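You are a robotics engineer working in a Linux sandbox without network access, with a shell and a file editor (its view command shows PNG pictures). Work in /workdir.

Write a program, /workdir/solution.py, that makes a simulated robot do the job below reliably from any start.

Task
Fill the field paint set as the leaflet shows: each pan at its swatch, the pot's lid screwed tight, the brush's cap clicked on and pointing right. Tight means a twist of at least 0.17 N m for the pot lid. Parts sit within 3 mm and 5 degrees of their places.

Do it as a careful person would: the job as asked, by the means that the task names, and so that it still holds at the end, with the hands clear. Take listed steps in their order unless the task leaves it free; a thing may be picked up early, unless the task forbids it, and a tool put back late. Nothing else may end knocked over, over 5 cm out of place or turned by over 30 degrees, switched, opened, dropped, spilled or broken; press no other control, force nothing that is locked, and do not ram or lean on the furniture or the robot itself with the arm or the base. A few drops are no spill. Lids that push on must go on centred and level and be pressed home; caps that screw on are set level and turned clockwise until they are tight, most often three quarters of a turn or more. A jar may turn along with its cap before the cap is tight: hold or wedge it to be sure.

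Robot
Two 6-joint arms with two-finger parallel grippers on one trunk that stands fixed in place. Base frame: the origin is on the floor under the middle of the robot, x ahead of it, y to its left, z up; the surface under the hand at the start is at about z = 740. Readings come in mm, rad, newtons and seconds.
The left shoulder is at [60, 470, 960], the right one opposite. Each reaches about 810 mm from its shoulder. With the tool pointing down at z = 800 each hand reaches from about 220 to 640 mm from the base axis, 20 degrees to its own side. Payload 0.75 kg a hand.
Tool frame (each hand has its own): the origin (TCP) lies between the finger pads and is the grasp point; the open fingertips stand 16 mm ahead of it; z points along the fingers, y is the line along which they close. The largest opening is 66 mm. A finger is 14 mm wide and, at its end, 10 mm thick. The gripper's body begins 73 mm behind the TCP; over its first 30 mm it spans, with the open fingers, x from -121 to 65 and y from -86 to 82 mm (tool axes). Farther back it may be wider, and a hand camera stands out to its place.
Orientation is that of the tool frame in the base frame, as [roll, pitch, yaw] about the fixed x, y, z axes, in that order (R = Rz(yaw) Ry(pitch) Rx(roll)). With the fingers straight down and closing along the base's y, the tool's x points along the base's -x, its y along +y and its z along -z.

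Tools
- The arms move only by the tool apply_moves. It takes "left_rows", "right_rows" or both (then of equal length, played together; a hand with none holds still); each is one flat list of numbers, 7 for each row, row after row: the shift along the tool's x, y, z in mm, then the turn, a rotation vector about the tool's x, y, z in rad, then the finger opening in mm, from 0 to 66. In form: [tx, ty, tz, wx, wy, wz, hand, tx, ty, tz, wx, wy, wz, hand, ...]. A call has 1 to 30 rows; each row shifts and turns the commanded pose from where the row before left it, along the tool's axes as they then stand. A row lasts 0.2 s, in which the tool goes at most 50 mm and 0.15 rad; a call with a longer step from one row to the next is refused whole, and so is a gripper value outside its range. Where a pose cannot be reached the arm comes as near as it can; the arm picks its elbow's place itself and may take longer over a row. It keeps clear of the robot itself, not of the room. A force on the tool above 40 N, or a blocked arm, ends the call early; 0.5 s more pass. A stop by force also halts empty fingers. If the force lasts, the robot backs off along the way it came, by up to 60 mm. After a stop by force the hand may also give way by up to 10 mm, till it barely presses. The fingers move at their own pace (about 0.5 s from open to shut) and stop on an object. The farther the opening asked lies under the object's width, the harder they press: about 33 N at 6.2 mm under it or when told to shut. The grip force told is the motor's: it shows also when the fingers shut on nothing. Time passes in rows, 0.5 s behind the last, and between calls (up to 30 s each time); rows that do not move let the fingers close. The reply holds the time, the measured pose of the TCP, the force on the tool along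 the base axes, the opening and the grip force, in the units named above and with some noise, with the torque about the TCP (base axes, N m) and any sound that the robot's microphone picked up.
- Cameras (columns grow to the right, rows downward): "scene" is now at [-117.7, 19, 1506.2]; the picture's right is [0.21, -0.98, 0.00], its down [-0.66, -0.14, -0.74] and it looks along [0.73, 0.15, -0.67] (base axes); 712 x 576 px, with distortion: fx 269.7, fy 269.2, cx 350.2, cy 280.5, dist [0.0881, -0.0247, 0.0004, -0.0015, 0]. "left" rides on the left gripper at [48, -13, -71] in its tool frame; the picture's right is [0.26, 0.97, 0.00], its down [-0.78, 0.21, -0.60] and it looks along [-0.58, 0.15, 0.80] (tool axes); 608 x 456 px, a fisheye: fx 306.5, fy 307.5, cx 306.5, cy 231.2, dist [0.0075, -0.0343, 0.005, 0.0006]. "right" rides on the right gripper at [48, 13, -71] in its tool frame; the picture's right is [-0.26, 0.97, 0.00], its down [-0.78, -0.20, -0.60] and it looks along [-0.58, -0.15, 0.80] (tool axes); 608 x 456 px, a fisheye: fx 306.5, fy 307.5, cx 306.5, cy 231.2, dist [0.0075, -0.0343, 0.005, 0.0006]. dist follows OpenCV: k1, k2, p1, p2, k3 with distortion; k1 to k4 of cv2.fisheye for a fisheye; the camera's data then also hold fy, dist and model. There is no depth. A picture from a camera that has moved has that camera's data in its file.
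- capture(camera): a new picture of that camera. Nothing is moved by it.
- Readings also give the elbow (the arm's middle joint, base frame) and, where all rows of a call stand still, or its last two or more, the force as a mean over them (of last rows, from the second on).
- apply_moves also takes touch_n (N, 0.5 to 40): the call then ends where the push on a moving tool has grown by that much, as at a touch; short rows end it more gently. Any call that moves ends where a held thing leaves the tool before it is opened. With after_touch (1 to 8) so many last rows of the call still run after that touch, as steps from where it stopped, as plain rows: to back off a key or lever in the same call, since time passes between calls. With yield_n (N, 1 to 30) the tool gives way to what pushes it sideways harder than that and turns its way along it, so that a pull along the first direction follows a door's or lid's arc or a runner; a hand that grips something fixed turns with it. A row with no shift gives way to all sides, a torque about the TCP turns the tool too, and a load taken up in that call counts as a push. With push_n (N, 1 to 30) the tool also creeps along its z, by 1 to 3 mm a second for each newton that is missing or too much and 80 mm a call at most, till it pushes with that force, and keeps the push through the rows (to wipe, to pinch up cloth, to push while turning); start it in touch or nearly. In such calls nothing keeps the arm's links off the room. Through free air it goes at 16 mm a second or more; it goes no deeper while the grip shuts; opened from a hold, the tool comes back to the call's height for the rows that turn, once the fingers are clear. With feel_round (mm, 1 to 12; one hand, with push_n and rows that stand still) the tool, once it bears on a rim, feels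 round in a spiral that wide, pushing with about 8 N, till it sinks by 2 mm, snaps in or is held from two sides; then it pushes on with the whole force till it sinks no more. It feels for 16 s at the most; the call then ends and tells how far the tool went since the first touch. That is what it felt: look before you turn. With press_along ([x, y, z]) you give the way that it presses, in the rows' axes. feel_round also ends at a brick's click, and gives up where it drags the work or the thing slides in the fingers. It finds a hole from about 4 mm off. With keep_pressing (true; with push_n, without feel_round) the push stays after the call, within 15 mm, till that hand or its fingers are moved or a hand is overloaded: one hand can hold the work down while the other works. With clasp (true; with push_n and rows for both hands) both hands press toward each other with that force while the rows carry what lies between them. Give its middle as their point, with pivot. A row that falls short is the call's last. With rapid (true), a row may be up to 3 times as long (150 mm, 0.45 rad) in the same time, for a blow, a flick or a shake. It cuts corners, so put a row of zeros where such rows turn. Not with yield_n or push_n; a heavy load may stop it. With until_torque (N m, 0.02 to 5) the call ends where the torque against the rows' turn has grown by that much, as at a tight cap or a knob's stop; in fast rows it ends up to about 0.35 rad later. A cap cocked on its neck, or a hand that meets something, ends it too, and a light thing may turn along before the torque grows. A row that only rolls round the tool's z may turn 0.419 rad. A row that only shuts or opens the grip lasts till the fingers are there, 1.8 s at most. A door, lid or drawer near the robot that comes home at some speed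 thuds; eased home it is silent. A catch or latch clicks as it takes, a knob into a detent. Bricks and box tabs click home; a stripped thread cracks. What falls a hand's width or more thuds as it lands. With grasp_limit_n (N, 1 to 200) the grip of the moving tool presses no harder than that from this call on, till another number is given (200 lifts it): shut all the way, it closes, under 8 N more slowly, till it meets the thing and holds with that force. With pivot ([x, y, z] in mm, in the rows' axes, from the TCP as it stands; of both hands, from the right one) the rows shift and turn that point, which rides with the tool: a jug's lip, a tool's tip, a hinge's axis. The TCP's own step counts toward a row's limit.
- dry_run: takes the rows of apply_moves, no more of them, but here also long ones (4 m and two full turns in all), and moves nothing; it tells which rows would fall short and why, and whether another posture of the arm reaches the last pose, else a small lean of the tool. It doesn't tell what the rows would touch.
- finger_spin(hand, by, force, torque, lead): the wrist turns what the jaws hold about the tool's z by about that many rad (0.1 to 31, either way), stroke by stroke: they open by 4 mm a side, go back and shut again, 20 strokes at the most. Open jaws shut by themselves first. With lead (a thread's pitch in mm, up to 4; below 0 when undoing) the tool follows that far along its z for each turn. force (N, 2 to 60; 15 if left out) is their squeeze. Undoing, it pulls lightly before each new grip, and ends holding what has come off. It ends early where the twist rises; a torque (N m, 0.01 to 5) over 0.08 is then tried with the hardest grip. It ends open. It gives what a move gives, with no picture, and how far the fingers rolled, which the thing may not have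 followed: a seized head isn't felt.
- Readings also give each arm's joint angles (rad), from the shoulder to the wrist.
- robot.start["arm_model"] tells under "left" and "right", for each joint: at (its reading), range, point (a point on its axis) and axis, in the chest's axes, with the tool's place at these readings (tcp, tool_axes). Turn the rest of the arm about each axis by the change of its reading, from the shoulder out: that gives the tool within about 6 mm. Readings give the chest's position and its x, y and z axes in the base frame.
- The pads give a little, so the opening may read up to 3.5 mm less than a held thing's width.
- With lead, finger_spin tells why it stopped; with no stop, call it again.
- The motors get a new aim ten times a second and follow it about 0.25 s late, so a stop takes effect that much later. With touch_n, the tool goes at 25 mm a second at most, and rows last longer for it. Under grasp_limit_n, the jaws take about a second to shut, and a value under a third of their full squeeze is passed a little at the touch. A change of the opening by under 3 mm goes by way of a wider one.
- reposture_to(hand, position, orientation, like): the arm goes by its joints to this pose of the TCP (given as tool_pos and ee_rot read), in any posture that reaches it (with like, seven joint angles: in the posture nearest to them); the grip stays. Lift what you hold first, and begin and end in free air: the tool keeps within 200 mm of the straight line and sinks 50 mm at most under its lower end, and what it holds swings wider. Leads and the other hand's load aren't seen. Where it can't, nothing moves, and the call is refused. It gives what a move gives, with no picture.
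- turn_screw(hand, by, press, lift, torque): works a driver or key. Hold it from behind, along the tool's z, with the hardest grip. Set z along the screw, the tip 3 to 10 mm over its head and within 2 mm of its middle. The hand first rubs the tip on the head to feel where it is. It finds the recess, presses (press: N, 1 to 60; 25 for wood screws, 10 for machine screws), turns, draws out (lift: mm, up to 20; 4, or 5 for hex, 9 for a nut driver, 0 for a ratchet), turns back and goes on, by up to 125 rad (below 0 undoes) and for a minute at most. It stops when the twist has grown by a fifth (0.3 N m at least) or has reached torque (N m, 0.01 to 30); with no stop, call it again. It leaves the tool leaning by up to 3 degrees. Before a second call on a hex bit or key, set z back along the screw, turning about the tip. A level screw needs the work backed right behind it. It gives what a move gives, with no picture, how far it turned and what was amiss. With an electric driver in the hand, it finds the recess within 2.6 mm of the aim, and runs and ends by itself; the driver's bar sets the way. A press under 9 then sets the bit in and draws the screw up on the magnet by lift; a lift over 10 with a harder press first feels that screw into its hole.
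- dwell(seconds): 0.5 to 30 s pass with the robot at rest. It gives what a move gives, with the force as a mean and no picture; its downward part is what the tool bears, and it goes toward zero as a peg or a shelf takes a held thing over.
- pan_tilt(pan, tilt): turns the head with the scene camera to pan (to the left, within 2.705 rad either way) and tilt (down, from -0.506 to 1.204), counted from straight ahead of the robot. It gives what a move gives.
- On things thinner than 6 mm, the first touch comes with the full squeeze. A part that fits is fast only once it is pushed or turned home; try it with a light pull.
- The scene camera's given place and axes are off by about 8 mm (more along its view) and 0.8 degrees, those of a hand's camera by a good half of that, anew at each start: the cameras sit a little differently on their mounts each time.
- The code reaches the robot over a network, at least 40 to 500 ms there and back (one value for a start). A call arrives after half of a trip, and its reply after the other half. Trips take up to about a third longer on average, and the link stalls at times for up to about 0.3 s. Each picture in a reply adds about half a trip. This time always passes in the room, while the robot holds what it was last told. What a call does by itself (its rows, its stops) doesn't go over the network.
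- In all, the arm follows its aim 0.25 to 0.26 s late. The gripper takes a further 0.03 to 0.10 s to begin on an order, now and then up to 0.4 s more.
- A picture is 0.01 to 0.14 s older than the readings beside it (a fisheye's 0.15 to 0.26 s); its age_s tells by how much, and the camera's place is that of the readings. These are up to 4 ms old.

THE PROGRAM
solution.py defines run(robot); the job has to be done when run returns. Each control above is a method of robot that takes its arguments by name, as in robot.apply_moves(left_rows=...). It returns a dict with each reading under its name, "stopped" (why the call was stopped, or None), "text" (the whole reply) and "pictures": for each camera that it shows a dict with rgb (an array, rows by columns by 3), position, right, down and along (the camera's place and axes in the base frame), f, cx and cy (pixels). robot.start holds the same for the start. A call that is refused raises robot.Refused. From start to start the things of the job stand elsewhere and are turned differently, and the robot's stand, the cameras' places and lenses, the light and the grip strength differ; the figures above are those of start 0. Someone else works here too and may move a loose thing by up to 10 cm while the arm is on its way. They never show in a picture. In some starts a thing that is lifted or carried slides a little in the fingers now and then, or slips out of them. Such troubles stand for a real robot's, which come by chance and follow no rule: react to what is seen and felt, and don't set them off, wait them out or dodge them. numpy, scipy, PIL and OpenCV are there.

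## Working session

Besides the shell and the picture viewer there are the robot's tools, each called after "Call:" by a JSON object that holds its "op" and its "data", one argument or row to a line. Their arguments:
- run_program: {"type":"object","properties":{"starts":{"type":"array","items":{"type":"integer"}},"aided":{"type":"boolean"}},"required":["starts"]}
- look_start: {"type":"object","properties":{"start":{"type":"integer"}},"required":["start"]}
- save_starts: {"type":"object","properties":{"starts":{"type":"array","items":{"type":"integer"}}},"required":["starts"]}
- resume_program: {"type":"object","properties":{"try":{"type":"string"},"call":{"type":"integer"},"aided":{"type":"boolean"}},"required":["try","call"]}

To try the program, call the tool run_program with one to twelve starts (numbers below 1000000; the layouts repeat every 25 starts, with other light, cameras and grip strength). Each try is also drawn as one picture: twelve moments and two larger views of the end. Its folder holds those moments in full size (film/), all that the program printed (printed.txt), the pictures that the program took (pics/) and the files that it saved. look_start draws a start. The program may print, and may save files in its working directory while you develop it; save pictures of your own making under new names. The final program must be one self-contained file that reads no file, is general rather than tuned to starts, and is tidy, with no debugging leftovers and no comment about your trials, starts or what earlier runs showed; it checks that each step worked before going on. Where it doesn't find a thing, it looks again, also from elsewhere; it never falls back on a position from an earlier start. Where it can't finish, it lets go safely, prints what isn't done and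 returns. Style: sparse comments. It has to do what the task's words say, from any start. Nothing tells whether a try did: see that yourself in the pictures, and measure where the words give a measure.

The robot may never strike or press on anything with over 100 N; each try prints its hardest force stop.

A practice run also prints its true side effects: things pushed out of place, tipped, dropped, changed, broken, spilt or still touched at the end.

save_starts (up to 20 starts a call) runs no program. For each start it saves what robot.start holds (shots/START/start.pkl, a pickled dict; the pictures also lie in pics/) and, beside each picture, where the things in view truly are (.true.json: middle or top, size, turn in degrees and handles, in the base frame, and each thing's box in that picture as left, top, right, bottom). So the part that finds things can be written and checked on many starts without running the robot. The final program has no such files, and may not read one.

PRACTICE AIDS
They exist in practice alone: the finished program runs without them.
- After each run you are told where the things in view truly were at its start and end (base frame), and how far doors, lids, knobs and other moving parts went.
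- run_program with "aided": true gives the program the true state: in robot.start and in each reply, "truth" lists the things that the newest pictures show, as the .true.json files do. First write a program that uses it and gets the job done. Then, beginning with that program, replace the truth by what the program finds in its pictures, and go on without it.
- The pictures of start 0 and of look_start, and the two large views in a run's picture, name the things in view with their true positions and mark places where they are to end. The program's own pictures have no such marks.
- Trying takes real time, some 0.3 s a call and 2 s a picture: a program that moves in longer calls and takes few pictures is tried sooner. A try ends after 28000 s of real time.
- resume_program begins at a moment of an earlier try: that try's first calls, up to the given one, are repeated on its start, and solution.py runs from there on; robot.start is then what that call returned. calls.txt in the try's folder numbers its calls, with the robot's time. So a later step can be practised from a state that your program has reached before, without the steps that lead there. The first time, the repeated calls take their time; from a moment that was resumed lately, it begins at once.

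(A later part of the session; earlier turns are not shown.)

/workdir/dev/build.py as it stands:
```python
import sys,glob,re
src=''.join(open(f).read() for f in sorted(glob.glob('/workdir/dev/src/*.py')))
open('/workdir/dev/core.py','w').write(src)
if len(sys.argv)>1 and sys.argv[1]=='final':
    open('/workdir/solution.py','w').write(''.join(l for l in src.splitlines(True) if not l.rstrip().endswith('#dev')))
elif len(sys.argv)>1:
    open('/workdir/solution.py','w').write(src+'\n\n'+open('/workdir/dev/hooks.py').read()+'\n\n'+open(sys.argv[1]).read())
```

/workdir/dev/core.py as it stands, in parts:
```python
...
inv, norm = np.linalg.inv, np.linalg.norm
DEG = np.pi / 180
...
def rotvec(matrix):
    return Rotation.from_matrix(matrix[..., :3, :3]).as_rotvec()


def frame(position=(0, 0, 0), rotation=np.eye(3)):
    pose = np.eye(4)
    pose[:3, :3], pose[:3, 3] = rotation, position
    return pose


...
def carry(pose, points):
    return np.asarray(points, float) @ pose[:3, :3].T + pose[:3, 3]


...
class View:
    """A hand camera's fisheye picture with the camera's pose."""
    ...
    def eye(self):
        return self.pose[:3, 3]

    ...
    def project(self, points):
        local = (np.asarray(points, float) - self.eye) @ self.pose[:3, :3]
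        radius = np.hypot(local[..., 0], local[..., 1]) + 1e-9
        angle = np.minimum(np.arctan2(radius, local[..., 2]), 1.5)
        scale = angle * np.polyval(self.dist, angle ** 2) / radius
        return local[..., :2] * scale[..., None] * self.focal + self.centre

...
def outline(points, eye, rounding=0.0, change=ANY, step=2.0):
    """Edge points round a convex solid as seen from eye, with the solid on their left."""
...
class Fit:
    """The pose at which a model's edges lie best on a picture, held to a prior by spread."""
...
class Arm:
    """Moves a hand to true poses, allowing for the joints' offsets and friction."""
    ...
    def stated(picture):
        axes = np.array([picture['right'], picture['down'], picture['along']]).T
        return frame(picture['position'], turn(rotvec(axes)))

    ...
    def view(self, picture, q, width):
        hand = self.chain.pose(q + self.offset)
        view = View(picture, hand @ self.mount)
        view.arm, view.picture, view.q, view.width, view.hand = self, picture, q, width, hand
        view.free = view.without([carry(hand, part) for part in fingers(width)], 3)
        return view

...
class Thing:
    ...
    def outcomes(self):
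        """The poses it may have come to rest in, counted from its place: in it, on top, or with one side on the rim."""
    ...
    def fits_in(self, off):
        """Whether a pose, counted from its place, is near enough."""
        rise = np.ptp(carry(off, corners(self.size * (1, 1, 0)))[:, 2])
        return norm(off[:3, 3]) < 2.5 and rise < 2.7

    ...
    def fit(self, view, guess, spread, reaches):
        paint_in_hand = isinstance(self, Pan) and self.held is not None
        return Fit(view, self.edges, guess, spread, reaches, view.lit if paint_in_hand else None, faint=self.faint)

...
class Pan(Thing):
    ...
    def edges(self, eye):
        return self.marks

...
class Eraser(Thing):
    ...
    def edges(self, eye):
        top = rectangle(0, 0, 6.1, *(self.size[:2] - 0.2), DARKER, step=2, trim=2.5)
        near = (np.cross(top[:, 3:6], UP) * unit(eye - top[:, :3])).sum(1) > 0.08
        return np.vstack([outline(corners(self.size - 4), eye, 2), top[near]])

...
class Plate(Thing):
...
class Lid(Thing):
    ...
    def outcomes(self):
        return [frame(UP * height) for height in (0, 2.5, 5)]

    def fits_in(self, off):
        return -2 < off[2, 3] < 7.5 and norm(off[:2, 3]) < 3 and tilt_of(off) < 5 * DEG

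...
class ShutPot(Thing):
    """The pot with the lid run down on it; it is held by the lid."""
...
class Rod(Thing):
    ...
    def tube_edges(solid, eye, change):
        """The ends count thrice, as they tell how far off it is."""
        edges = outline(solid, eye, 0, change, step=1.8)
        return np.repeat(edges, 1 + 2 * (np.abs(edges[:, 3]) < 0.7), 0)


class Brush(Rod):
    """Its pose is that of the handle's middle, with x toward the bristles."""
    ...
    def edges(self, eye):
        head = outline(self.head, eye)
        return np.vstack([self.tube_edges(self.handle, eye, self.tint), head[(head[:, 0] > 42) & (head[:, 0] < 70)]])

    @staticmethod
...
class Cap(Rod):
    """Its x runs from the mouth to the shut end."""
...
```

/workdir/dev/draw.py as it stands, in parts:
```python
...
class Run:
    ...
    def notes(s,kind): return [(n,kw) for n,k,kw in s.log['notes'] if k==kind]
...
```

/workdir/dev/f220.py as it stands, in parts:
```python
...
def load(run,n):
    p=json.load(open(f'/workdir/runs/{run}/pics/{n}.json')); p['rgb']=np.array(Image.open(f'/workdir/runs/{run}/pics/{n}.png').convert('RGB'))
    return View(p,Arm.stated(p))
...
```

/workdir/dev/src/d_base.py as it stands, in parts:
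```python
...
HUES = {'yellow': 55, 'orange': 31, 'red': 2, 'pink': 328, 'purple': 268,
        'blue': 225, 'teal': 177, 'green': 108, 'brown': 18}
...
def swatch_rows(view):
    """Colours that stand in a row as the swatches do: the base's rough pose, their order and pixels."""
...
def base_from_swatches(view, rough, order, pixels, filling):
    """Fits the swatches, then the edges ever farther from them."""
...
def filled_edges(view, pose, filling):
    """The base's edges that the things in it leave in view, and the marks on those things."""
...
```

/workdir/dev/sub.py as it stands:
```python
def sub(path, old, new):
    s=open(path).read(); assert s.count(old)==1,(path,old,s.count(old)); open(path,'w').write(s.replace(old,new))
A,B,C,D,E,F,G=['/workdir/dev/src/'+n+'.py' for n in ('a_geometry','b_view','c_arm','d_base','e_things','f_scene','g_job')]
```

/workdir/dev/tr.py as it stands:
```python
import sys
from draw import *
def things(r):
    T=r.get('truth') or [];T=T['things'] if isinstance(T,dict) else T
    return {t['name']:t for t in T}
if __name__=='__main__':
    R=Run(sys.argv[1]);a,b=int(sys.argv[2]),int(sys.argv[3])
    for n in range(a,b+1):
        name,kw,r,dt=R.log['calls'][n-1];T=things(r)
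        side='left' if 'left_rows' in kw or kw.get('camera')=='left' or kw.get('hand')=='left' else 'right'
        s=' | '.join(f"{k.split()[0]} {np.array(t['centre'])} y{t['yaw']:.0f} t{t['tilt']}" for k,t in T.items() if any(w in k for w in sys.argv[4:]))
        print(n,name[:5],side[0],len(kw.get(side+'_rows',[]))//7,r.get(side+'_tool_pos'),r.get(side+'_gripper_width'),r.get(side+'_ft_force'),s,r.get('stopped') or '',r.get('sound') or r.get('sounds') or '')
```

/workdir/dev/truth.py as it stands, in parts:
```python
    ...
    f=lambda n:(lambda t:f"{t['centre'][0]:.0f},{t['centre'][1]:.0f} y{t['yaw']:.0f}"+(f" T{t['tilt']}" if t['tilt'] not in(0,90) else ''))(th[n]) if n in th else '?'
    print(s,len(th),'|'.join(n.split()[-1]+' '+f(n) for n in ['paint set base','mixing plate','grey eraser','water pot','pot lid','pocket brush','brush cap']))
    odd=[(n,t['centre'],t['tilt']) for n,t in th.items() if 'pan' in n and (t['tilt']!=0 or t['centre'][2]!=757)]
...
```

```bash
cd /workdir/runs; for d in 034*; do echo "== $d"; grep -h "plan\|slid\|sits\|TROUBLE\|STOPPED\|set down\|Error" $d/log.txt | sed 's/base \[[^]]*\] y[-0-9]* t[0-9]* |//; s/\.0,/,/g; s/\.0\]/]/g' | cut -c1-170 | head -60; done
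```

```text
== 034_start104
 38  114s   plan brush left 10.16 lean 24.00 skew 0.00 None
 42  126s   plan brush left 7.35 lean 24.00 skew 0.00 None
 55  153s   sits brush [ 0.   -0.75  0.2 ] [-0.05 -3.24  0.65] 0.88 0.93 55
 57  161s   plan cap left 13.31 lean 0.00 skew 0.00 [338.47  56.11]
 59  168s   plan cap left 11.50 lean 0.00 skew 0.00 [338.47  56.11]
 66  181s   set down cap [338.47  56.11 757.  ] 45.00
 73  195s   plan cap left 5.83 lean 16.00 skew 0.00 None
 75  202s   plan cap left 2.91 lean 16.00 skew 0.00 None
 86  230s     slide 56 [0.67 0.7  0.37] [0. 0. 0.]  brush [418, -42, 770] y4 t90 | cap [412, 48, 772] y4 t86
 87  233s     slide 56 [-0.86 -0.01  1.07] [ 0.   -0.42 -0.26]  brush [418, -42, 770] y4 t90 | cap [413, 46, 772] y4 t87
 88  237s     slide 50 [1.26 0.96 0.19] [ 0.   -0.42 -1.01]  brush [418, -42, 770] y4 t90 | cap [412, 43, 771] y4 t87
 89  241s     slide 42 [ 0.88 -0.06 -0.55] [ 0.   -0.99 -1.14]  brush [418, -42, 770] y4 t90 | cap [413, 34, 771] y3 t87
 90  243s     slide 34 [ 0.94 -0.4  -0.02] [ 0.   -0.96 -0.76]  brush [418, -42, 770] y4 t90 | cap [414, 27, 772] y3 t87
 91  246s     slide 26 [ 0.78  0.28 -0.6 ] [ 0.   -0.72 -0.74]  brush [418, -42, 770] y4 t90 | cap [414, 18, 771] y3 t88
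 94  250s     slid  brush [418, -42, 770] y4 t90 | cap [414, 18, 770] y3 t90
100  277s   sits brush [-1.06 -0.64  0.12] [-0.09 -4.31  0.55] 0.81 1.00 100
100  277s   sits cap [25.75 -0.7  -0.04] [ 0.19 -0.18 -0.26] 0.83 1.00 100
117  350s   sits brush [-1.26  0.63  0.3 ] [ 0.02 -2.21  0.63] 0.97 1.00 117
== 034_start107
 40  123s   plan brush left 3.25 lean 0.00 skew 0.00 None
 43  131s   plan brush left 0.96 lean 0.00 skew 0.00 None
 56  154s   sits brush [3.85 0.26 0.2 ] [0.29 1.28 0.59] 0.84 1.00 56
 58  160s   plan cap left 37.71 lean 31.00 skew 0.00 [ 377.94 -152.61]
 60  165s   plan cap left 36.11 lean 31.00 skew 0.00 [ 377.94 -152.61]
 68  177s   set down cap [ 377.94 -152.61  757.  ] -67.50
 75  197s   plan cap right 12.73 lean 8.00 skew 0.00 None
 78  206s   plan cap right 9.73 lean 8.00 skew 0.00 None
 88  231s     slide 56 [ 1.41 -0.38  0.51] [0. 0. 0.]  brush [301, -48, 770] y-178 t90 | cap [302, -142, 772] y179 t86
 89  233s     slide 56 [-0.39  0.5   0.11] [ 0.    0.23 -0.36]  brush [301, -48, 770] y-178 t90 | cap [303, -140, 771] y-180 t87
 90  236s     slide 50 [ 0.51  0.23 -0.19] [ 0.   -0.07 -0.43]  brush [301, -48, 770] y-178 t90 | cap [302, -135, 771] y180 t86
 91  239s     slide 42 [ 1.24  0.29 -0.31] [ 0.   -0.21 -0.29]  brush [301, -48, 770] y-178 t90 | cap [302, -127, 771] y180 t86
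 92  243s     slide 34 [ 1.73  0.22 -0.2 ] [ 0.   -0.38 -0.08]  brush [301, -48, 770] y-178 t90 | cap [302, -120, 771] y179 t86
 93  248s     slide 26 [2.89 0.53 0.08] [ 0.   -0.51  0.06]  brush [301, -47, 770] y-178 t90 | cap [302, -113, 772] y179 t87
 96  252s     slid  brush [303, -47, 770] y-179 t90 | cap [304, -113, 770] y180 t90
102  276s   sits brush [-1.37 -0.1   0.29] [ 0.16 -4.71 -0.8 ] 0.87 1.00 102
102  276s   sits cap [29.93 -0.53 -0.04] [-0.1   0.03 -2.07] 0.86 1.00 102
117  335s   sits brush [-0.44  0.49  0.26] [-0.   -0.53 -0.13] 0.80 1.00 117
== 034_start108
 42  120s   plan brush left 3.67 lean 8.00 skew 0.00 None
 45  128s   plan brush left 1.38 lean 8.00 skew 0.00 None
 59  154s   sits brush [5.87 0.04 0.15] [-0.28  2.3   0.18] 0.79 1.00 59
 61  161s   plan cap left 17.19 lean 0.00 skew 0.00 [377.59 111.98]
 63  168s   plan cap left 15.44 lean 0.00 skew 0.00 [377.59 111.98]
 68  177s   set down cap [377.59 111.98 757.  ] -112.50
 75  191s   plan cap right 8.39 lean 24.00 skew 0.00 None
 78  201s   plan cap right 5.87 lean 24.00 skew 0.00 None
 88  228s     slide 56 [-0.21 -0.23 -0.65] [0. 0. 0.]  brush [270, -102, 770] y-180 t90 | cap [269, -192, 772] y-180 t86
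 89  230s     slide 56 [-0.22  0.04 -0.3 ] [0.   0.14 0.46]  brush [270, -102, 770] y-180 t90 | cap [270, -192, 772] y-180 t86
 90  233s     slide 50 [ 1.71 -0.31 -1.01] [0.   0.12 0.67]  brush [270, -102, 770] y-180 t90 | cap [270, -187, 772] y-180 t87
 91  235s     slide 42 [ 1.39 -1.49 -0.53] [0.   0.3  1.38]  brush [269, -102, 770] y-180 t90 | cap [269, -179, 772] y180 t87
 92  238s     slide 34 [ 1.13 -0.22 -0.55] [0.   1.2  1.75]  brush [269, -102, 770] y-180 t90 | cap [270, -171, 772] y180 t87
 93  242s     slide 26 [ 1.61 -0.26 -0.61] [0.   1.33 2.13]  brush [269, -101, 770] y-180 t90 | cap [270, -163, 772] y180 t87
 96  245s     slid  brush [270, -101, 770] y-180 t90 | cap [270, -164, 770] y179 t90
102  267s   sits brush [-0.27  0.11  0.32] [ 0.01 -4.62 -0.27] 0.84 1.00 102
102  267s   sits cap [27.04  0.46 -0.03] [-0.03 -0.13 -0.62] 0.86 1.00 102
119  325s   sits brush [-0.62  0.55  0.15] [ 0.1  -0.25 -0.11] 0.93 1.00 119
== 034_start111
 38  128s   plan brush left 3.41 lean 0.00 skew 0.00 None
 41  137s   plan brush left 1.11 lean 0.00 skew 0.00 None
 54  164s   sits brush [ 3.3  -0.54  0.18] [ 0.1   0.54 -0.21] 0.88 1.00 54
 56  172s   plan cap left 18.57 lean 0.00 skew 0.00 [468.23 154.52]
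 58  182s   plan cap left 16.76 lean 0.00 skew 0.00 [468.23 154.52]
 63  194s   set down cap [468.23 154.52 757.  ] -90.00
 70  212s   plan cap left 10.38 lean 24.00 skew 0.00 None
 72  215s   plan cap left 8.55 lean 24.00 skew 0.00 None
 81  241s     slide 56 [0.72 0.16 1.61] [0. 0. 0.]  brush [319, -50, 770] y180 t90 | cap [319, -144, 772] y179 t85
 82  244s     slide 56 [0.72 0.26 1.51] [ 0.   -0.09 -1.12]  brush [319, -50, 770] y180 t90 | cap [319, -144, 772] y180 t85
 83  248s     slide 50 [2.24 0.56 1.79] [ 0.   -0.25 -2.18]  brush [319, -50, 770] y180 t90 | cap [320, -139, 772] y179 t85
 84  251s     slide 42 [2.72 0.83 1.73] [ 0.   -0.58 -3.43]  brush [319, -50, 770] y180 t90 | cap [320, -132, 772] y179 t85
 85  256s     slide 34 [3.71 0.31 1.51] [ 0.   -1.08 -4.  ]  brush [319, -50, 770] y180 t90 | cap [319, -125, 772] y179 t85
 86  261s     slide 26 [ 2.89 -0.37  1.02] [ 0.   -1.26 -4.  ]  brush [319, -50, 770] y180 t90 | cap [319, -116, 772] y180 t86
 89  265s     slid  brush [319, -50, 770] y180 t90 | cap [320, -116, 770] y-180 t90
 94  290s   sits brush [-1.67 -0.49  0.25] [-0.05 -4.62 -0.27] 0.86 1.00 94
 94  290s   sits cap [29.13  0.58 -0.08] [ 0.03 -0.2   0.22] 0.71 1.00 94
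110  358s   sits brush [-0.61 -0.41  0.14] [-0.3  -0.52 -0.15] 0.95 1.00 110
== 034_start220
 35  117s   plan brush left 3.16 lean 0.00 skew 0.00 None
 37  123s   plan brush left 1.13 lean 0.00 skew 0.00 None
 51  152s   sits brush [4.39 0.31 0.16] [ 0.21  1.07 -0.1 ] 0.73 1.00 51
 53  161s   plan cap left 13.60 lean 0.00 skew 0.00 [400.57 190.02]
 55  168s   plan cap left 11.90 lean 0.00 skew 0.00 [400.57 190.02]
 60  178s   set down cap [400.57 190.02 757.  ] -67.50
 67  194s   plan cap left 4.88 lean 8.00 skew 0.00 None
 69  197s   plan cap left 3.42 lean 8.00 skew 0.00 None
 78  221s     slide 56 [-0.21  0.01  7.63] [0. 0. 0.]  brush [271, -20, 770] y-180 t90 | cap [272, -112, 779] y-177 t84
 79  224s     slide 56 [-0.21  0.    8.13] [ 0. -0. -4.]  brush [271, -20, 770] y-180 t90 | cap [272, -112, 779] y-177 t84
 80  227s     slide 50 [ 4.13  0.27 11.72] [ 0.   -0.01 -4.  ]  brush [271, -20, 770] y-180 t90 | cap [272, -110, 783] y-177 t84
 81  231s     slide 42 [ 2.61  1.69 11.63] [ 0.   -0.17 -4.  ]  brush [271, -20, 770] y-180 t90 | cap [274, -100, 783] y-177 t84
 82  235s     slide 34 [ 2.59  0.98 11.65] [ 0.   -1.18 -4.  ]  brush [271, -20, 770] y-180 t90 | cap [272, -92, 783] y-177 t83
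 83  239s     slide 26 [ 4.3  -0.61 11.53] [ 0.   -1.77 -4.  ]  brush [271, -20, 770] y-180 t90 | cap [271, -86, 783] y-177 t83
 86  243s     slid  brush [270, -20, 770] y-179 t90 | cap [272, -100, 767] y174 t114
 91  261s   sits brush [-0.6  -0.51  0.27] [-0.1 -4.5 -0.7] 0.88 1.00 91
 91  262s   sits cap [37.94  0.52 -0.07] [ 0.2   0.66 -3.73] 0.42 1.00 91
 91  262s   TROUBLE the cap was not seen in line with the brush
 93  268s   plan cap right 4.37 lean 8.00 skew 0.00 None
 99  282s   plan cap right 6.74 lean 16.00 skew 0.00 None
102  290s   plan cap right 4.49 lean 8.00 skew 0.00 None
115  313s     slide 56 [ 2.31 -0.16 -0.88] [0. 0. 0.]  brush [279, -25, 770] y180 t90 | cap [279, -120, 771] y-179 t88
116  314s     slide 56 [-0.98  1.21  0.71] [0.   0.09 0.61]  brush [279, -25, 770] y180 t90 | cap [280, -117, 772] y-179 t89
117  316s     slide 50 [ 0.85 -0.52 -0.22] [ 0.   -0.63  0.11]  brush [279, -25, 770] y180 t90 | cap [279, -112, 771] y-179 t89
118  318s     slide 42 [ 1.12 -1.16  0.69] [ 0.   -0.32  0.27]  brush [279, -25, 770] y180 t90 | cap [278, -105, 772] y-179 t89
119  320s     slide 34 [-0.29  0.78 -0.04] [ 0.    0.38 -0.22]  brush [279, -25, 770] y180 t90 | cap [280, -95, 772] y-179 t89
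120  322s     slide 26 [-0.77 -0.14 -0.77] [ 0.   -0.09 -0.19]  brush [279, -25, 770] y180 t90 | cap [279, -87, 771] y-179 t89
123  326s     slid  brush [279, -25, 770] y180 t90 | cap [280, -87, 770] y-180 t90
129  350s   sits brush [-2.6  0.5  0. ] [ 0.14 -4.97 -0.94] 0.88 1.00 129
129  350s   sits cap [24.66  0.8  -0.03] [0.15 0.27 0.14] 0.82 1.00 129
129  350s   TROUBLE the cap was not seen in line with the brush
131  356s   plan cap right 10.11 lean 16.14 skew 0.00 None
134  364s   plan cap right 32.73 lean 8.04 skew 0.00 None
136  371s   plan cap right 17.40 lean 8.04 skew 0.00 None
142  387s   set down cap [288.79 -96.51 770.08] -89.25
149  404s   plan cap right 49.30 lean 7.75 skew 0.00 None
151  410s   plan cap right 48.41 lean 7.80 skew 0.00 None
157  427s   set down cap [288.95 -95.56 767.83] -87.65
164  445s   plan cap left 61.25 lean 24.50 skew 0.00 None
172  468s   plan cap right 24.43 lean 4.26 skew 0.00 None
175  475s   plan cap right 19.22 lean 15.89 skew 0.00 None
181  491s   set down cap [288.58 -93.91 768.97] -86.41
== 034_start245
 37  134s   plan brush left 2.93 lean 0.00 skew 0.00 None
 39  139s   plan brush left 0.93 lean 0.00 skew 0.00 None
 54  170s   sits brush [ 3.75 -0.7   0.1 ] [ 0.21  1.24 -0.03] 0.87 1.00 54
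 56  178s   plan cap left 13.54 lean 0.00 skew 0.00 [401.3  190.63]
 58  185s   plan cap left 11.68 lean 0.00 skew 0.00 [401.3  190.63]
 63  196s   set down cap [401.3  190.63 757.  ] -67.50
 70  214s   plan cap left 4.83 lean 8.00 skew 0.00 None
 72  218s   plan cap left 3.49 lean 8.00 skew 0.00 None
 83  246s     slide 56 [-0.33  0.01  8.59] [0. 0. 0.]  brush [270, -19, 770] y-179 t90 | cap [273, -112, 780] y-179 t85
 84  248s     slide 56 [-1.76 -0.72  8.51] [ 0. -0. -4.]  brush [270, -19, 770] y-179 t90 | cap [272, -110, 779] y-179 t85
 85  252s     slide 50 [ 1.8   1.08 11.95] [ 0.    0.43 -4.  ]  brush [270, -19, 770] y-179 t90 | cap [274, -108, 783] y-179 t85
 86  255s     slide 42 [ 1.11  1.   11.48] [ 0.   -0.22 -4.  ]  brush [270, -19, 770] y-179 t90 | cap [274, -99, 783] y-179 t85
 87  258s     slide 34 [ 1.45  1.1  12.43] [ 0.   -0.81 -4.  ]  brush [270, -19, 770] y-179 t90 | cap [274, -91, 783] y-179 t84
 88  260s     slide 26 [ 1.78  0.26 12.23] [ 0.   -1.47 -4.  ]  brush [270, -19, 770] y-179 t90 | cap [273, -83, 783] y-179 t85
 91  264s     slid  brush [271, -19, 770] y-180 t90 | cap [269, -100, 767] y144 t112
 96  285s   sits brush [-1.68 -0.18  0.26] [-0.08 -4.88 -0.69] 0.89 1.00 96
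 96  285s   sits cap [4.26 0.22 0.02] [0.03 0.08 3.96] 0.21 1.00 96
 96  285s   TROUBLE the cap was not seen in line with the brush
 97  289s STOPPED apply_moves stopped in row 1 (left hand): the force on the tool passed its limit at 40 N (the readings are from after the stop); the commanded pose is n
 98  291s   plan cap right 21.60 lean 15.99 skew 0.00 None
104  307s   plan cap right 6.31 lean 16.00 skew 0.00 None
107  314s   plan cap right 3.88 lean 8.00 skew 0.00 None
109  318s   plan cap right 3.82 lean 8.00 skew 0.00 None
111  321s   plan cap right 3.34 lean 8.00 skew 0.00 None
122  345s     slide 56 [0.58 0.22 0.3 ] [0. 0. 0.]  brush [271, -19, 770] y-179 t90 | cap [272, -112, 772] y-174 t85
123  347s     slide 56 [0.54 0.11 0.15] [ 0.   -0.13 -0.21]  brush [271, -19, 770] y-179 t90 | cap [272, -112, 772] y-174 t85
124  350s     slide 50 [ 0.37 -0.3  -0.21] [ 0.   -0.19 -0.31]  brush [271, -19, 770] y-179 t90 | cap [272, -106, 772] y-174 t86
125  353s     slide 42 [-0.02 -0.31 -0.19] [ 0.   -0.02 -0.17]  brush [271, -19, 770] y-179 t90 | cap [271, -97, 772] y-174 t86
126  356s     slide 34 [0.07 0.25 0.12] [ 0.    0.17 -0.04]  brush [271, -19, 770] y-179 t90 | cap [272, -89, 772] y-174 t86
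127  360s     slide 26 [ 1.04 -0.13 -0.04] [ 0.    0.02 -0.12]  brush [271, -19, 770] y-179 t90 | cap [272, -82, 772] y-174 t86
130  364s     slid  brush [271, -19, 770] y-179 t90 | cap [272, -83, 770] y-179 t90
136  391s   sits brush [-1.41  0.44  0.23] [-0.06 -4.52 -0.6 ] 0.89 1.00 136
136  391s   sits cap [27.43  0.63 -0.27] [ 0.05 -1.82 -0.56] 0.86 1.00 136
152  466s   sits brush [-0.63  0.78  0.25] [ 0.04 -0.59 -0.3 ] 0.90 1.00 152
```

```bash
cd /workdir/dev; cat t31.py | head -60; cat u7.py | head -40
```

```text
from tr import *
# plan for things that lie on the base
def scene(R,n):
    st=[kw for m,kw in R.notes('scene') if m<=n][-1];arms=list(R.arms.values())
    for a in arms:
        g=[kw for m,kw in R.notes('go') if m<=n and kw['side']==a.side][-1];a.q,a.offset=g['q'],g['offset']
    s=Scene(arms);s.base,s.mat,s.fixtures=st['base'],st['mat'],st['fixtures']
    if 'lid' not in st['things']: s.pot=s.join(s.pot,ShutPot())
    if 'cap' not in st['things']: s.brush=s.join(s.brush,CappedBrush())
    for t in s.things: t.__dict__.update(st['things'][t.name])
    return s
if __name__=='__main__':
  for nm,n,name in (('025_start16',142,'red pan'),('025_start16',145,'red pan'),('025_start16',487,'brush'),('025_start4',529,'brush')):
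    s=scene(Run(nm),n);t=[t for t in s.things if t.name==name][0]
    c,a,g,rest=s.plan(t);print(nm,n,t.pose[:3,3],tilt_of(t.pose)/DEG,c,a.side,slant(g)/DEG,g[:3,3],rest is not None)
from t31 import *
from collections import defaultdict
NAME={'eraser':'grey eraser','mixing plate':'mixing plate','pot':'water pot','lid':'pot lid','brush':'pocket brush','cap':'brush cap'}
G=defaultdict(list)
for d in sorted(sum((glob.glob(f'/workdir/runs/{a}_*') for a in sys.argv[2:]),[])):
    R=Run(d.split('/')[-1]);S=R.notes('scene')
    for n,kw in R.notes('sits'):
        if n not in R.views or kw['name'] in('lid','brush','cap') or sys.argv[1] not in kw['name']: continue
        st=[s for m,s in S if m<=n][-1];shut='lid' not in st['things']
        th=ShutPot() if kw['name']=='pot' and shut else [t for t in Scene([]).things if t.name==kw['name']][0]
        T=things(R.log['calls'][n-1][2]);t=T.get(NAME.get(th.name) or th.name.replace(' pan',' full pan'))
        if not t: continue
        v=R.view(n);seat=kw['prior']
        fs=[th.fit(v,seat@o,th.leeway,(5,4,3,2,2)) for o in th.outcomes()];oks=[bool(th.fits_in(inv(seat)@f.pose)) for f in fs]
        q=np.array([f.quality for f in fs]);oks=np.array(oks);a=q[oks].max() if oks.any() else 0
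        top=np.zeros(len(q),bool);top[1:5]=True
        good=t['tilt']<=2 and t['centre'][2]<769+th.seat[2,3]+1.3
        f=fs[np.argmax(q*oks)]
        row=(a-max(q[~oks&top],default=0),a-max(q[~oks&~top],default=0),f.share)
        G[th.name.split()[-1]+'2'*isinstance(th,ShutPot),good].append(row)
        if not good or min(row[:2])<0.02: print(d[-8:],n,th.name,good,'d%d'%norm(v.eye-seat[:3,3]),np.array(row),t['tilt'])
for k in sorted(G): v=np.array(G[k]);print(k,len(v),'min',v.min(0),'5%',np.percentile(v,5,0),'med',np.median(v,0))
```

```bash
cd /workdir/dev; cat tr.py; cat > v1.py <<'EOF'
from t31 import *
from PIL import Image
rows=[]
for nm in ('034_start108','034_start107','028_start104','026_start107'):
    R=Run(nm)
    n,kw=[(n,kw) for n,kw in R.notes('sits') if kw['name']=='cap'][0]
    v=R.view(n); B=kw['prior']@inv(Cap.seat); b=Brush()
    T=things(R.log['calls'][n-1][2]); 
    tb=T['paint set base']; a=tb['yaw']*DEG; x=(np.array(T['pocket brush']['centre'][:2])-tb['centre'][:2])@[np.cos(a),np.sin(a)]-37.5
    im=cv2.resize(v.image.astype(np.uint8),None,fx=5,fy=5,interpolation=cv2.INTER_CUBIC)
    f=max((b.fit(v,B@b.seat@o,b.leeway,(5,4,3,2,2)) for o in b.outcomes()),key=lambda f:f.quality)
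    for P,c in ((B@b.seat@frame((x,0,0)),(0,255,0)),(f.pose,(255,0,255))):
        for p in v.project(carry(P,b.edges(carry(inv(P),v.eye))[:,:3])): cv2.circle(im,tuple(((p+.5)*5).astype(int).tolist()),1,c,-1)
    c=((v.project(carry(B@b.seat,(25,0,0)))+.5)*5).astype(int)
    rows.append(np.array(Image.fromarray(im).crop((c[0]-225,c[1]-450,c[0]+225,c[1]+350))))
    print(nm,x,carry(inv(B@b.seat),v.eye))
Image.fromarray(np.hstack(rows)).save('v1.png')
EOF
export OMP_NUM_THREADS=1 OPENBLAS_NUM_THREADS=1; timeout 300 python3 v1.py
```

```text
import sys
from draw import *
def things(r):
    T=r.get('truth') or [];T=T['things'] if isinstance(T,dict) else T
    return {t['name']:t for t in T}
if __name__=='__main__':
    R=Run(sys.argv[1]);a,b=int(sys.argv[2]),int(sys.argv[3])
    for n in range(a,b+1):
        name,kw,r,dt=R.log['calls'][n-1];T=things(r)
        side='left' if 'left_rows' in kw or kw.get('camera')=='left' or kw.get('hand')=='left' else 'right'
        s=' | '.join(f"{k.split()[0]} {np.array(t['centre'])} y{t['yaw']:.0f} t{t['tilt']}" for k,t in T.items() if any(w in k for w in sys.argv[4:]))
        print(n,name[:5],side[0],len(kw.get(side+'_rows',[]))//7,r.get(side+'_tool_pos'),r.get(side+'_gripper_width'),r.get(side+'_ft_force'),s,r.get('stopped') or '',r.get('sound') or r.get('sounds') or '')
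034_start108 3.499999999999993 [150.04 -11.4  141.81]
034_start107 3.030840792646039 [147.36 -16.93 136.21]
028_start104 0.4059762091960408 [144.77  16.44 139.21]Traceback (most recent call last):
  File "/workdir/dev/v1.py", line 7, in <module>
    v=R.view(n); B=kw['prior']@inv(Cap.seat); b=Brush()
  File "/workdir/dev/draw.py", line 40, in view
    pic=dict(s.log['calls'][n-1][2]['pictures'][kw['side']]);pic['rgb']=cv2.imread(s.files[n])[:,:,::-1]
                                                                                   ~~~~~~~^^^
KeyError: 451
```

```bash
cd /workdir/dev; sed -i "s/'026_start107'/'028_start108'/" v1.py; export OMP_NUM_THREADS=1 OPENBLAS_NUM_THREADS=1; timeout 300 python3 v1.py; df -h /workdir | tail -1
```

```text
034_start108 3.499999999999993 [150.04 -11.4  141.81]
034_start107 3.030840792646039 [147.36 -16.93 136.21]
028_start104 0.4059762091960408 [144.77  16.44 139.21]
028_start108 -0.41550657743202635 [150.91 -11.48 142.14]
/dev/vda        252G  3.5G   78G   5% /
```

View /workdir/dev/v1.png

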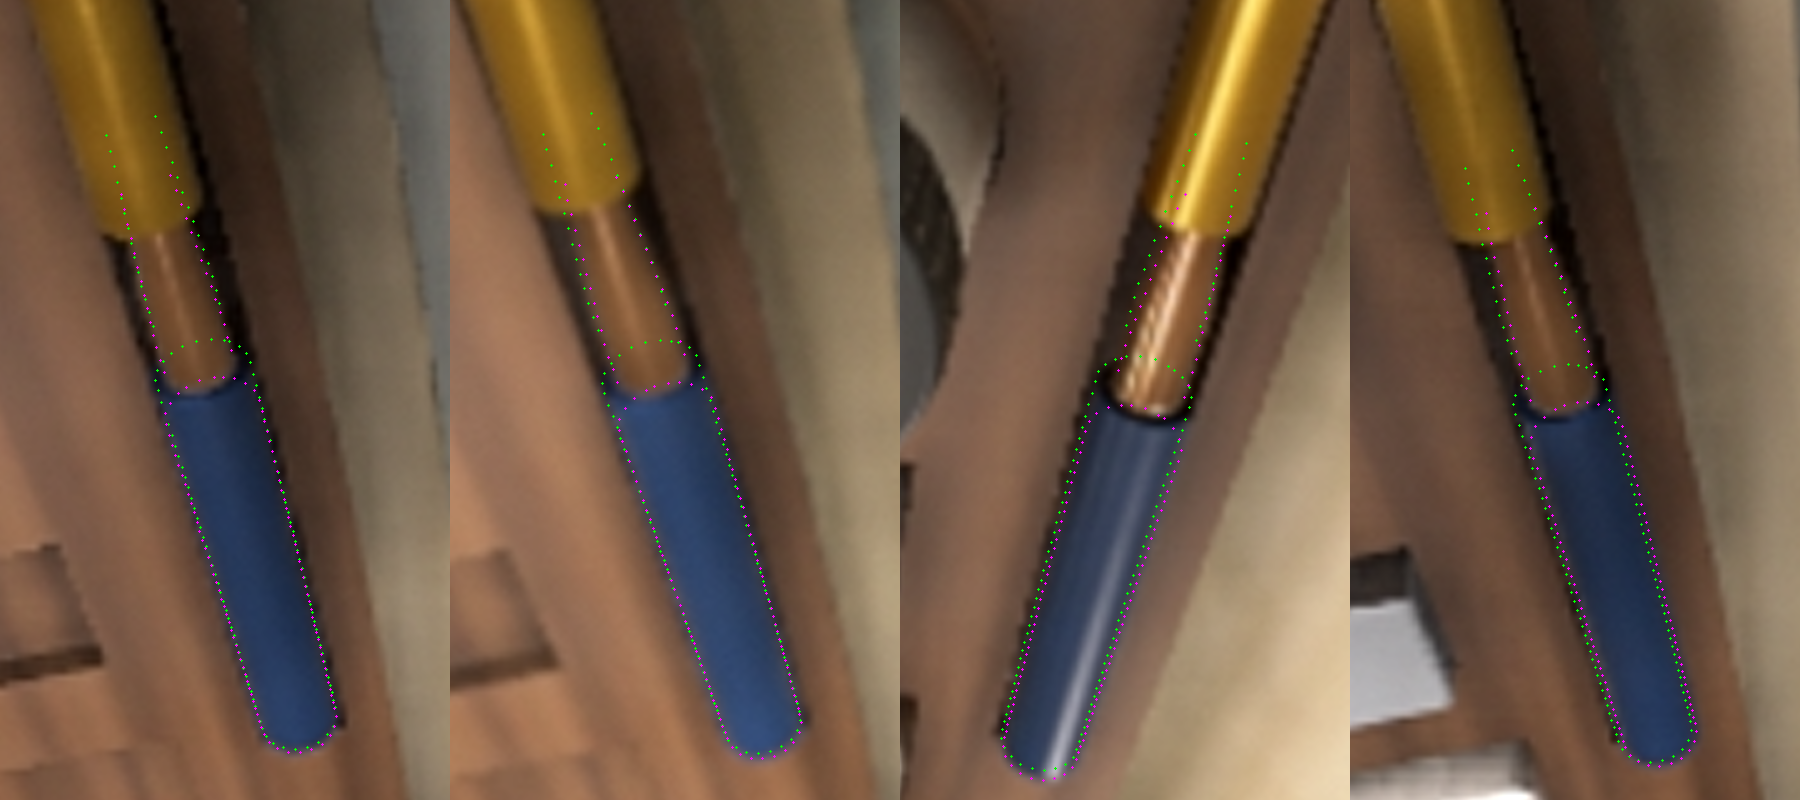

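```bash
cd /workdir/dev; python3 - <<'EOF'
from sub import *
sub(E,'''        head = outline(self.head, eye)
        return np.vstack([self.tube_edges(self.handle, eye, self.tint), head[(head[:, 0] > 42) & (head[:, 0] < 70)]])
''','''        handle, head = self.tube_edges(self.handle, eye, self.tint), outline(self.head, eye)
        behind_head = (handle[:, 0] > 34) & (eye[0] > 45)
        return np.vstack([handle[~behind_head], head[(head[:, 0] > 42) & (head[:, 0] < 70)]])
''')
EOF
python3 build.py; cat > v2.py <<'EOF'
from t31 import *
def test(th,v,B):
    seat=B@th.seat
    fs=[th.fit(v,seat@o,th.leeway,(5,4,3,2,2)) for o in th.outcomes()]
    f=max(fs,key=lambda f:f.quality+0.04*th.fits_in(inv(seat)@f.pose)); off=inv(seat)@f.pose
    return off[:3,3],rotvec(off)/DEG,round(f.share,2),bool(th.fits_in(off))
for d in sorted(sum((glob.glob(f'/workdir/runs/{a}_*') for a in sys.argv[1:]),[])):
    R=Run(d.split('/')[-1])
    for n,kw in [(n,kw) for n,kw in R.notes('sits') if kw['name']=='cap']:
        v=R.view(n); B=kw['prior']@inv(Cap.seat)
        T=things(R.log['calls'][n-1][2]); tb=T['paint set base']; a=tb['yaw']*DEG
        x=(np.array(T['pocket brush']['centre'][:2])-tb['centre'][:2])@[np.cos(a),np.sin(a)]-37.5
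        print(d[-12:],'true %.1f'%x,T['pocket brush']['tilt'],*test(Brush(),v,B),'| cap',T['brush cap']['tilt'],*test(Cap(),v,B))
import json
from PIL import Image
for n in ('552_right','628_right','583_right'):
    P='/workdir/runs/031_start220/pics/'+n
    p=json.load(open(P+'.json')); p['rgb']=np.array(Image.open(P+'.png').convert('RGB')); v=View(p,Arm.stated(p))
    fill=[Pan(c) for c in HUES]+[Eraser(),Plate(),ShutPot()]
    g=base_from_swatches(v,*swatch_rows(v)[0],fill); e=filled_edges(v,g,fill); B=Fit(v,lambda eye:e,g,(10,10,10,.05,.05,.05),(6,4,3,2,2)).pose
    print(n,*test(Brush(),v,B),'| cap',*test(Cap(),v,B))
EOF
export OMP_NUM_THREADS=1 OPENBLAS_NUM_THREADS=1; timeout 550 python3 v2.py 028 034
```

```text
028_start100 true 2.8 90 [ 0.67 -0.03  0.08] [ 0.04 -0.87 -0.12] 0.92 True | cap 90 [27.52  0.86 -0.01] [-0.04 -0.23 -0.26] 0.96 True
028_start103 true 0.0 90 [-1.78 -0.27  0.08] [-0.03 -0.27  0.28] 0.95 True | cap 90 [27.04 -0.56 -0.03] [ 0.06  0.01 -0.25] 0.82 True
028_start104 true 0.4 90 [-1.32 -0.56  0.1 ] [-0.15  0.07 -0.03] 0.85 True | cap 90 [26.31  0.85 -0.01] [ 0.04  0.57 -0.48] 0.87 True
028_start108 true -0.4 90 [-1.67 -0.64  0.03] [-0.02 -0.4  -0.02] 0.96 True | cap 90 [27.06  0.03  0.  ] [ 0.03  0.22 -1.53] 0.74 True
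028_start113 true -1.0 90 [-1.31  0.03  0.07] [ 0.08 -0.86  0.77] 0.94 True | cap 90 [26.27 -0.65 -0.08] [ 0.02 -0.18 -1.1 ] 0.77 True
028_start116 true 2.5 90 [ 1.9  -0.59  0.13] [ 0.11 -1.76 -0.57] 0.92 True | cap 90 [26.48 -0.71 -0.08] [-0.09 -0.18 -0.42] 0.84 True
028_start118 true 4.2 90 [1.13 0.68 0.08] [-0.06 -1.16 -0.05] 0.94 True | cap 90 [29.44  0.75 -0.02] [ 0.01 -0.2  -0.06] 0.82 True
028_start119 true 0.1 90 [-1.68  0.44  0.06] [ 0.01 -0.53  0.1 ] 0.92 True | cap 90 [25.75 -0.36 -0.03] [ 0.06  0.5  -0.74] 0.73 True
028_start120 true 3.1 90 [0.66 0.37 0.15] [ 0.   -1.62 -0.41] 0.92 True | cap 90 [25.76  0.87 -0.03] [-0.13 -0.27 -0.34] 0.99 True
028_start121 true 5.3 90 [3.2  0.6  0.09] [-0.04 -1.18 -0.09] 0.92 True | cap 90 [26.07  0.28 -0.03] [ 0.04 -0.21 -1.07] 0.87 True
028_start122 true -0.7 90 [-1.45  0.4   0.06] [ 0.01 -0.73 -0.33] 0.95 True | cap 90 [27.55 -0.67 -0.07] [ 0.04 -0.41 -0.61] 0.78 True
028_start123 true 4.9 90 [1.94 0.03 0.13] [ 0.06 -1.44 -0.08] 0.94 True | cap 90 [26.47  0.55 -0.01] [-0.08  0.01 -0.13] 0.96 True
034_start104 true 3.6 90 [ 3.06 -0.61  0.2 ] [-0.09  0.84  0.13] 0.9 True | cap 90 [25.75 -0.7  -0.04] [ 0.19 -0.18 -0.26] 0.83 True
034_start107 true 3.0 90 [ 1.03 -0.12  0.15] [ 0.13 -1.49 -0.46] 0.95 True | cap 90 [29.93 -0.53 -0.04] [-0.1   0.03 -2.07] 0.86 True
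034_start108 true 3.5 90 [1.9  0.13 0.14] [-0.   -1.48  0.09] 0.93 True | cap 90 [27.04  0.46 -0.03] [-0.03 -0.13 -0.62] 0.86 True
034_start111 true 2.5 90 [ 0.74 -0.5   0.12] [-0.12 -1.26 -0.15] 0.96 True | cap 90 [29.13  0.58 -0.08] [ 0.03 -0.2   0.22] 0.71 True
034_start220 true 3.3 90 [ 1.33 -0.51  0.14] [-0.12 -1.85 -0.32] 0.96 True | cap 113 [37.94  0.52 -0.07] [ 0.2   0.66 -3.73] 0.42 True
034_start220 true 1.5 90 [0.74 0.44 0.09] [-0.2  -0.85 -0.32] 0.88 True | cap 90 [24.66  0.8  -0.03] [0.15 0.27 0.14] 0.82 True
034_start245 true 2.3 90 [ 1.41 -0.19  0.09] [-0.12 -0.69 -0.41] 0.98 True | cap 112 [4.26 0.22 0.02] [0.03 0.08 3.96] 0.21 True
034_start245 true 3.3 90 [0.9  0.44 0.13] [-0.04 -1.41 -0.32] 0.94 True | cap 90 [27.43  0.63 -0.27] [ 0.05 -1.82 -0.56] 0.86 True
552_right [2.55 0.97 0.05] [-0.01  0.53 -0.49] 0.34 True | cap [0. 0. 0.] [ 0. -0. -0.] 0.0 True
628_right [-0.22 -0.1   0.01] [-0.   -0.22 -0.57] 0.05 True | cap [-0.  0. -0.] [-0.  0. -0.] 0.0 True
583_right [-0.3  -0.08  0.01] [-0.   -0.23 -0.45] 0.06 True | cap [0. 0. 0.] [ 0. -0. -0.] 0.0 True
```

```bash
cd /workdir/dev; ls; wc -l src/*; cat build.py; cat x15.py
```

```text
__pycache__
basefit.pkl
basefit.py
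build.py
calib0.py
cam.py
cases.pkl
core.py
d1.py
d2.py
d3.py
draw.py
e1.py
e2.py
e3.py
e4.py
e5.py
ed1.py
ed2.py
ends30.png
er_025_start1.pkl
er_025_start2.pkl
f1.py
f2.py
f220.py
final_030.py
fing0.py
fing1.py
fric.pkl
fric.py
fric2.py
h1.py
h2.py
h3.py
h4.py
h5.py
h6.py
h7.py
hooks.py
img
kin.py
l5.py
l6.py
lag.pkl
lint.py
m220.png
m220b.png
m220c.png
m30.py
mot.py
o1.txt
o2.txt
p1.py
p2.py
p3.py
p4.py
p5.py
plot.py
rect0.py
s1.py
s2.py
s3.pkl
s3.py
s4.py
s5.py
sheet.py
src
src_026
src_030
src_before_wrap
sub.py
t1.py
t10.py
t11.py
t12.py
t13.py
t14.py
t15.py
t16.py
t17.py
t18.py
t2.py
t20.py
t21.py
t22.py
t3.py
t30.py
t31.py
t4.py
t5.py
t6.py
t7.py
t8.py
t9.py
tr.py
truth.py
u1.py
u10.py
u11.py
u12.py
u2.py
u3.py
u5.py
u6.py
u7.py
u8.py
u9.py
v1.png
v1.py
v10.py
v11.py
v12.py
v13.py
v14.py
v15.py
v16.py
v17.py
v18.py
v2.py
v3.py
v4.py
v5.py
v6.py
v7.py
v8.py
v9.py
vv.py
wrap.py
wrap2.py
x1.py
x10.py
x11.py
x12.py
x13.py
x14.py
x15.py
x2.py
x3.py
x4.py
x5.py
x6.py
x7.py
x8.py
x9.py
    94 src/a_geometry.py
   201 src/b_view.py
   280 src/c_arm.py
   170 src/d_base.py
   537 src/e_things.py
   188 src/f_scene.py
   707 src/g_job.py
  2177 total
import sys,glob,re
src=''.join(open(f).read() for f in sorted(glob.glob('/workdir/dev/src/*.py')))
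open('/workdir/dev/core.py','w').write(src)
if len(sys.argv)>1 and sys.argv[1]=='final':
    open('/workdir/solution.py','w').write(''.join(l for l in src.splitlines(True) if not l.rstrip().endswith('#dev')))
elif len(sys.argv)>1:
    open('/workdir/solution.py','w').write(src+'\n\n'+open('/workdir/dev/hooks.py').read()+'\n\n'+open(sys.argv[1]).read())
_seek=Job.seek
def seek(self,thing,n=[0]):
    n[0]+=1
    if n[0]>5: raise RuntimeError('too many seeks')
    _seek(self,thing)
Job.seek=seek
@logged
def run(robot):
    job=Job(robot); s=job.scene
    job.set_up()
    s.fixtures.append((s.base@ShutPot().seat@frame((0,0,1)),np.array([44.5,44.5,42]),True))
    if job.place(s.brush) and job.place(s.cap):
        s.brush=s.join(s.brush,CappedBrush()); job.check(); print('ok',s.brush.done)
    job.withdraw()
```

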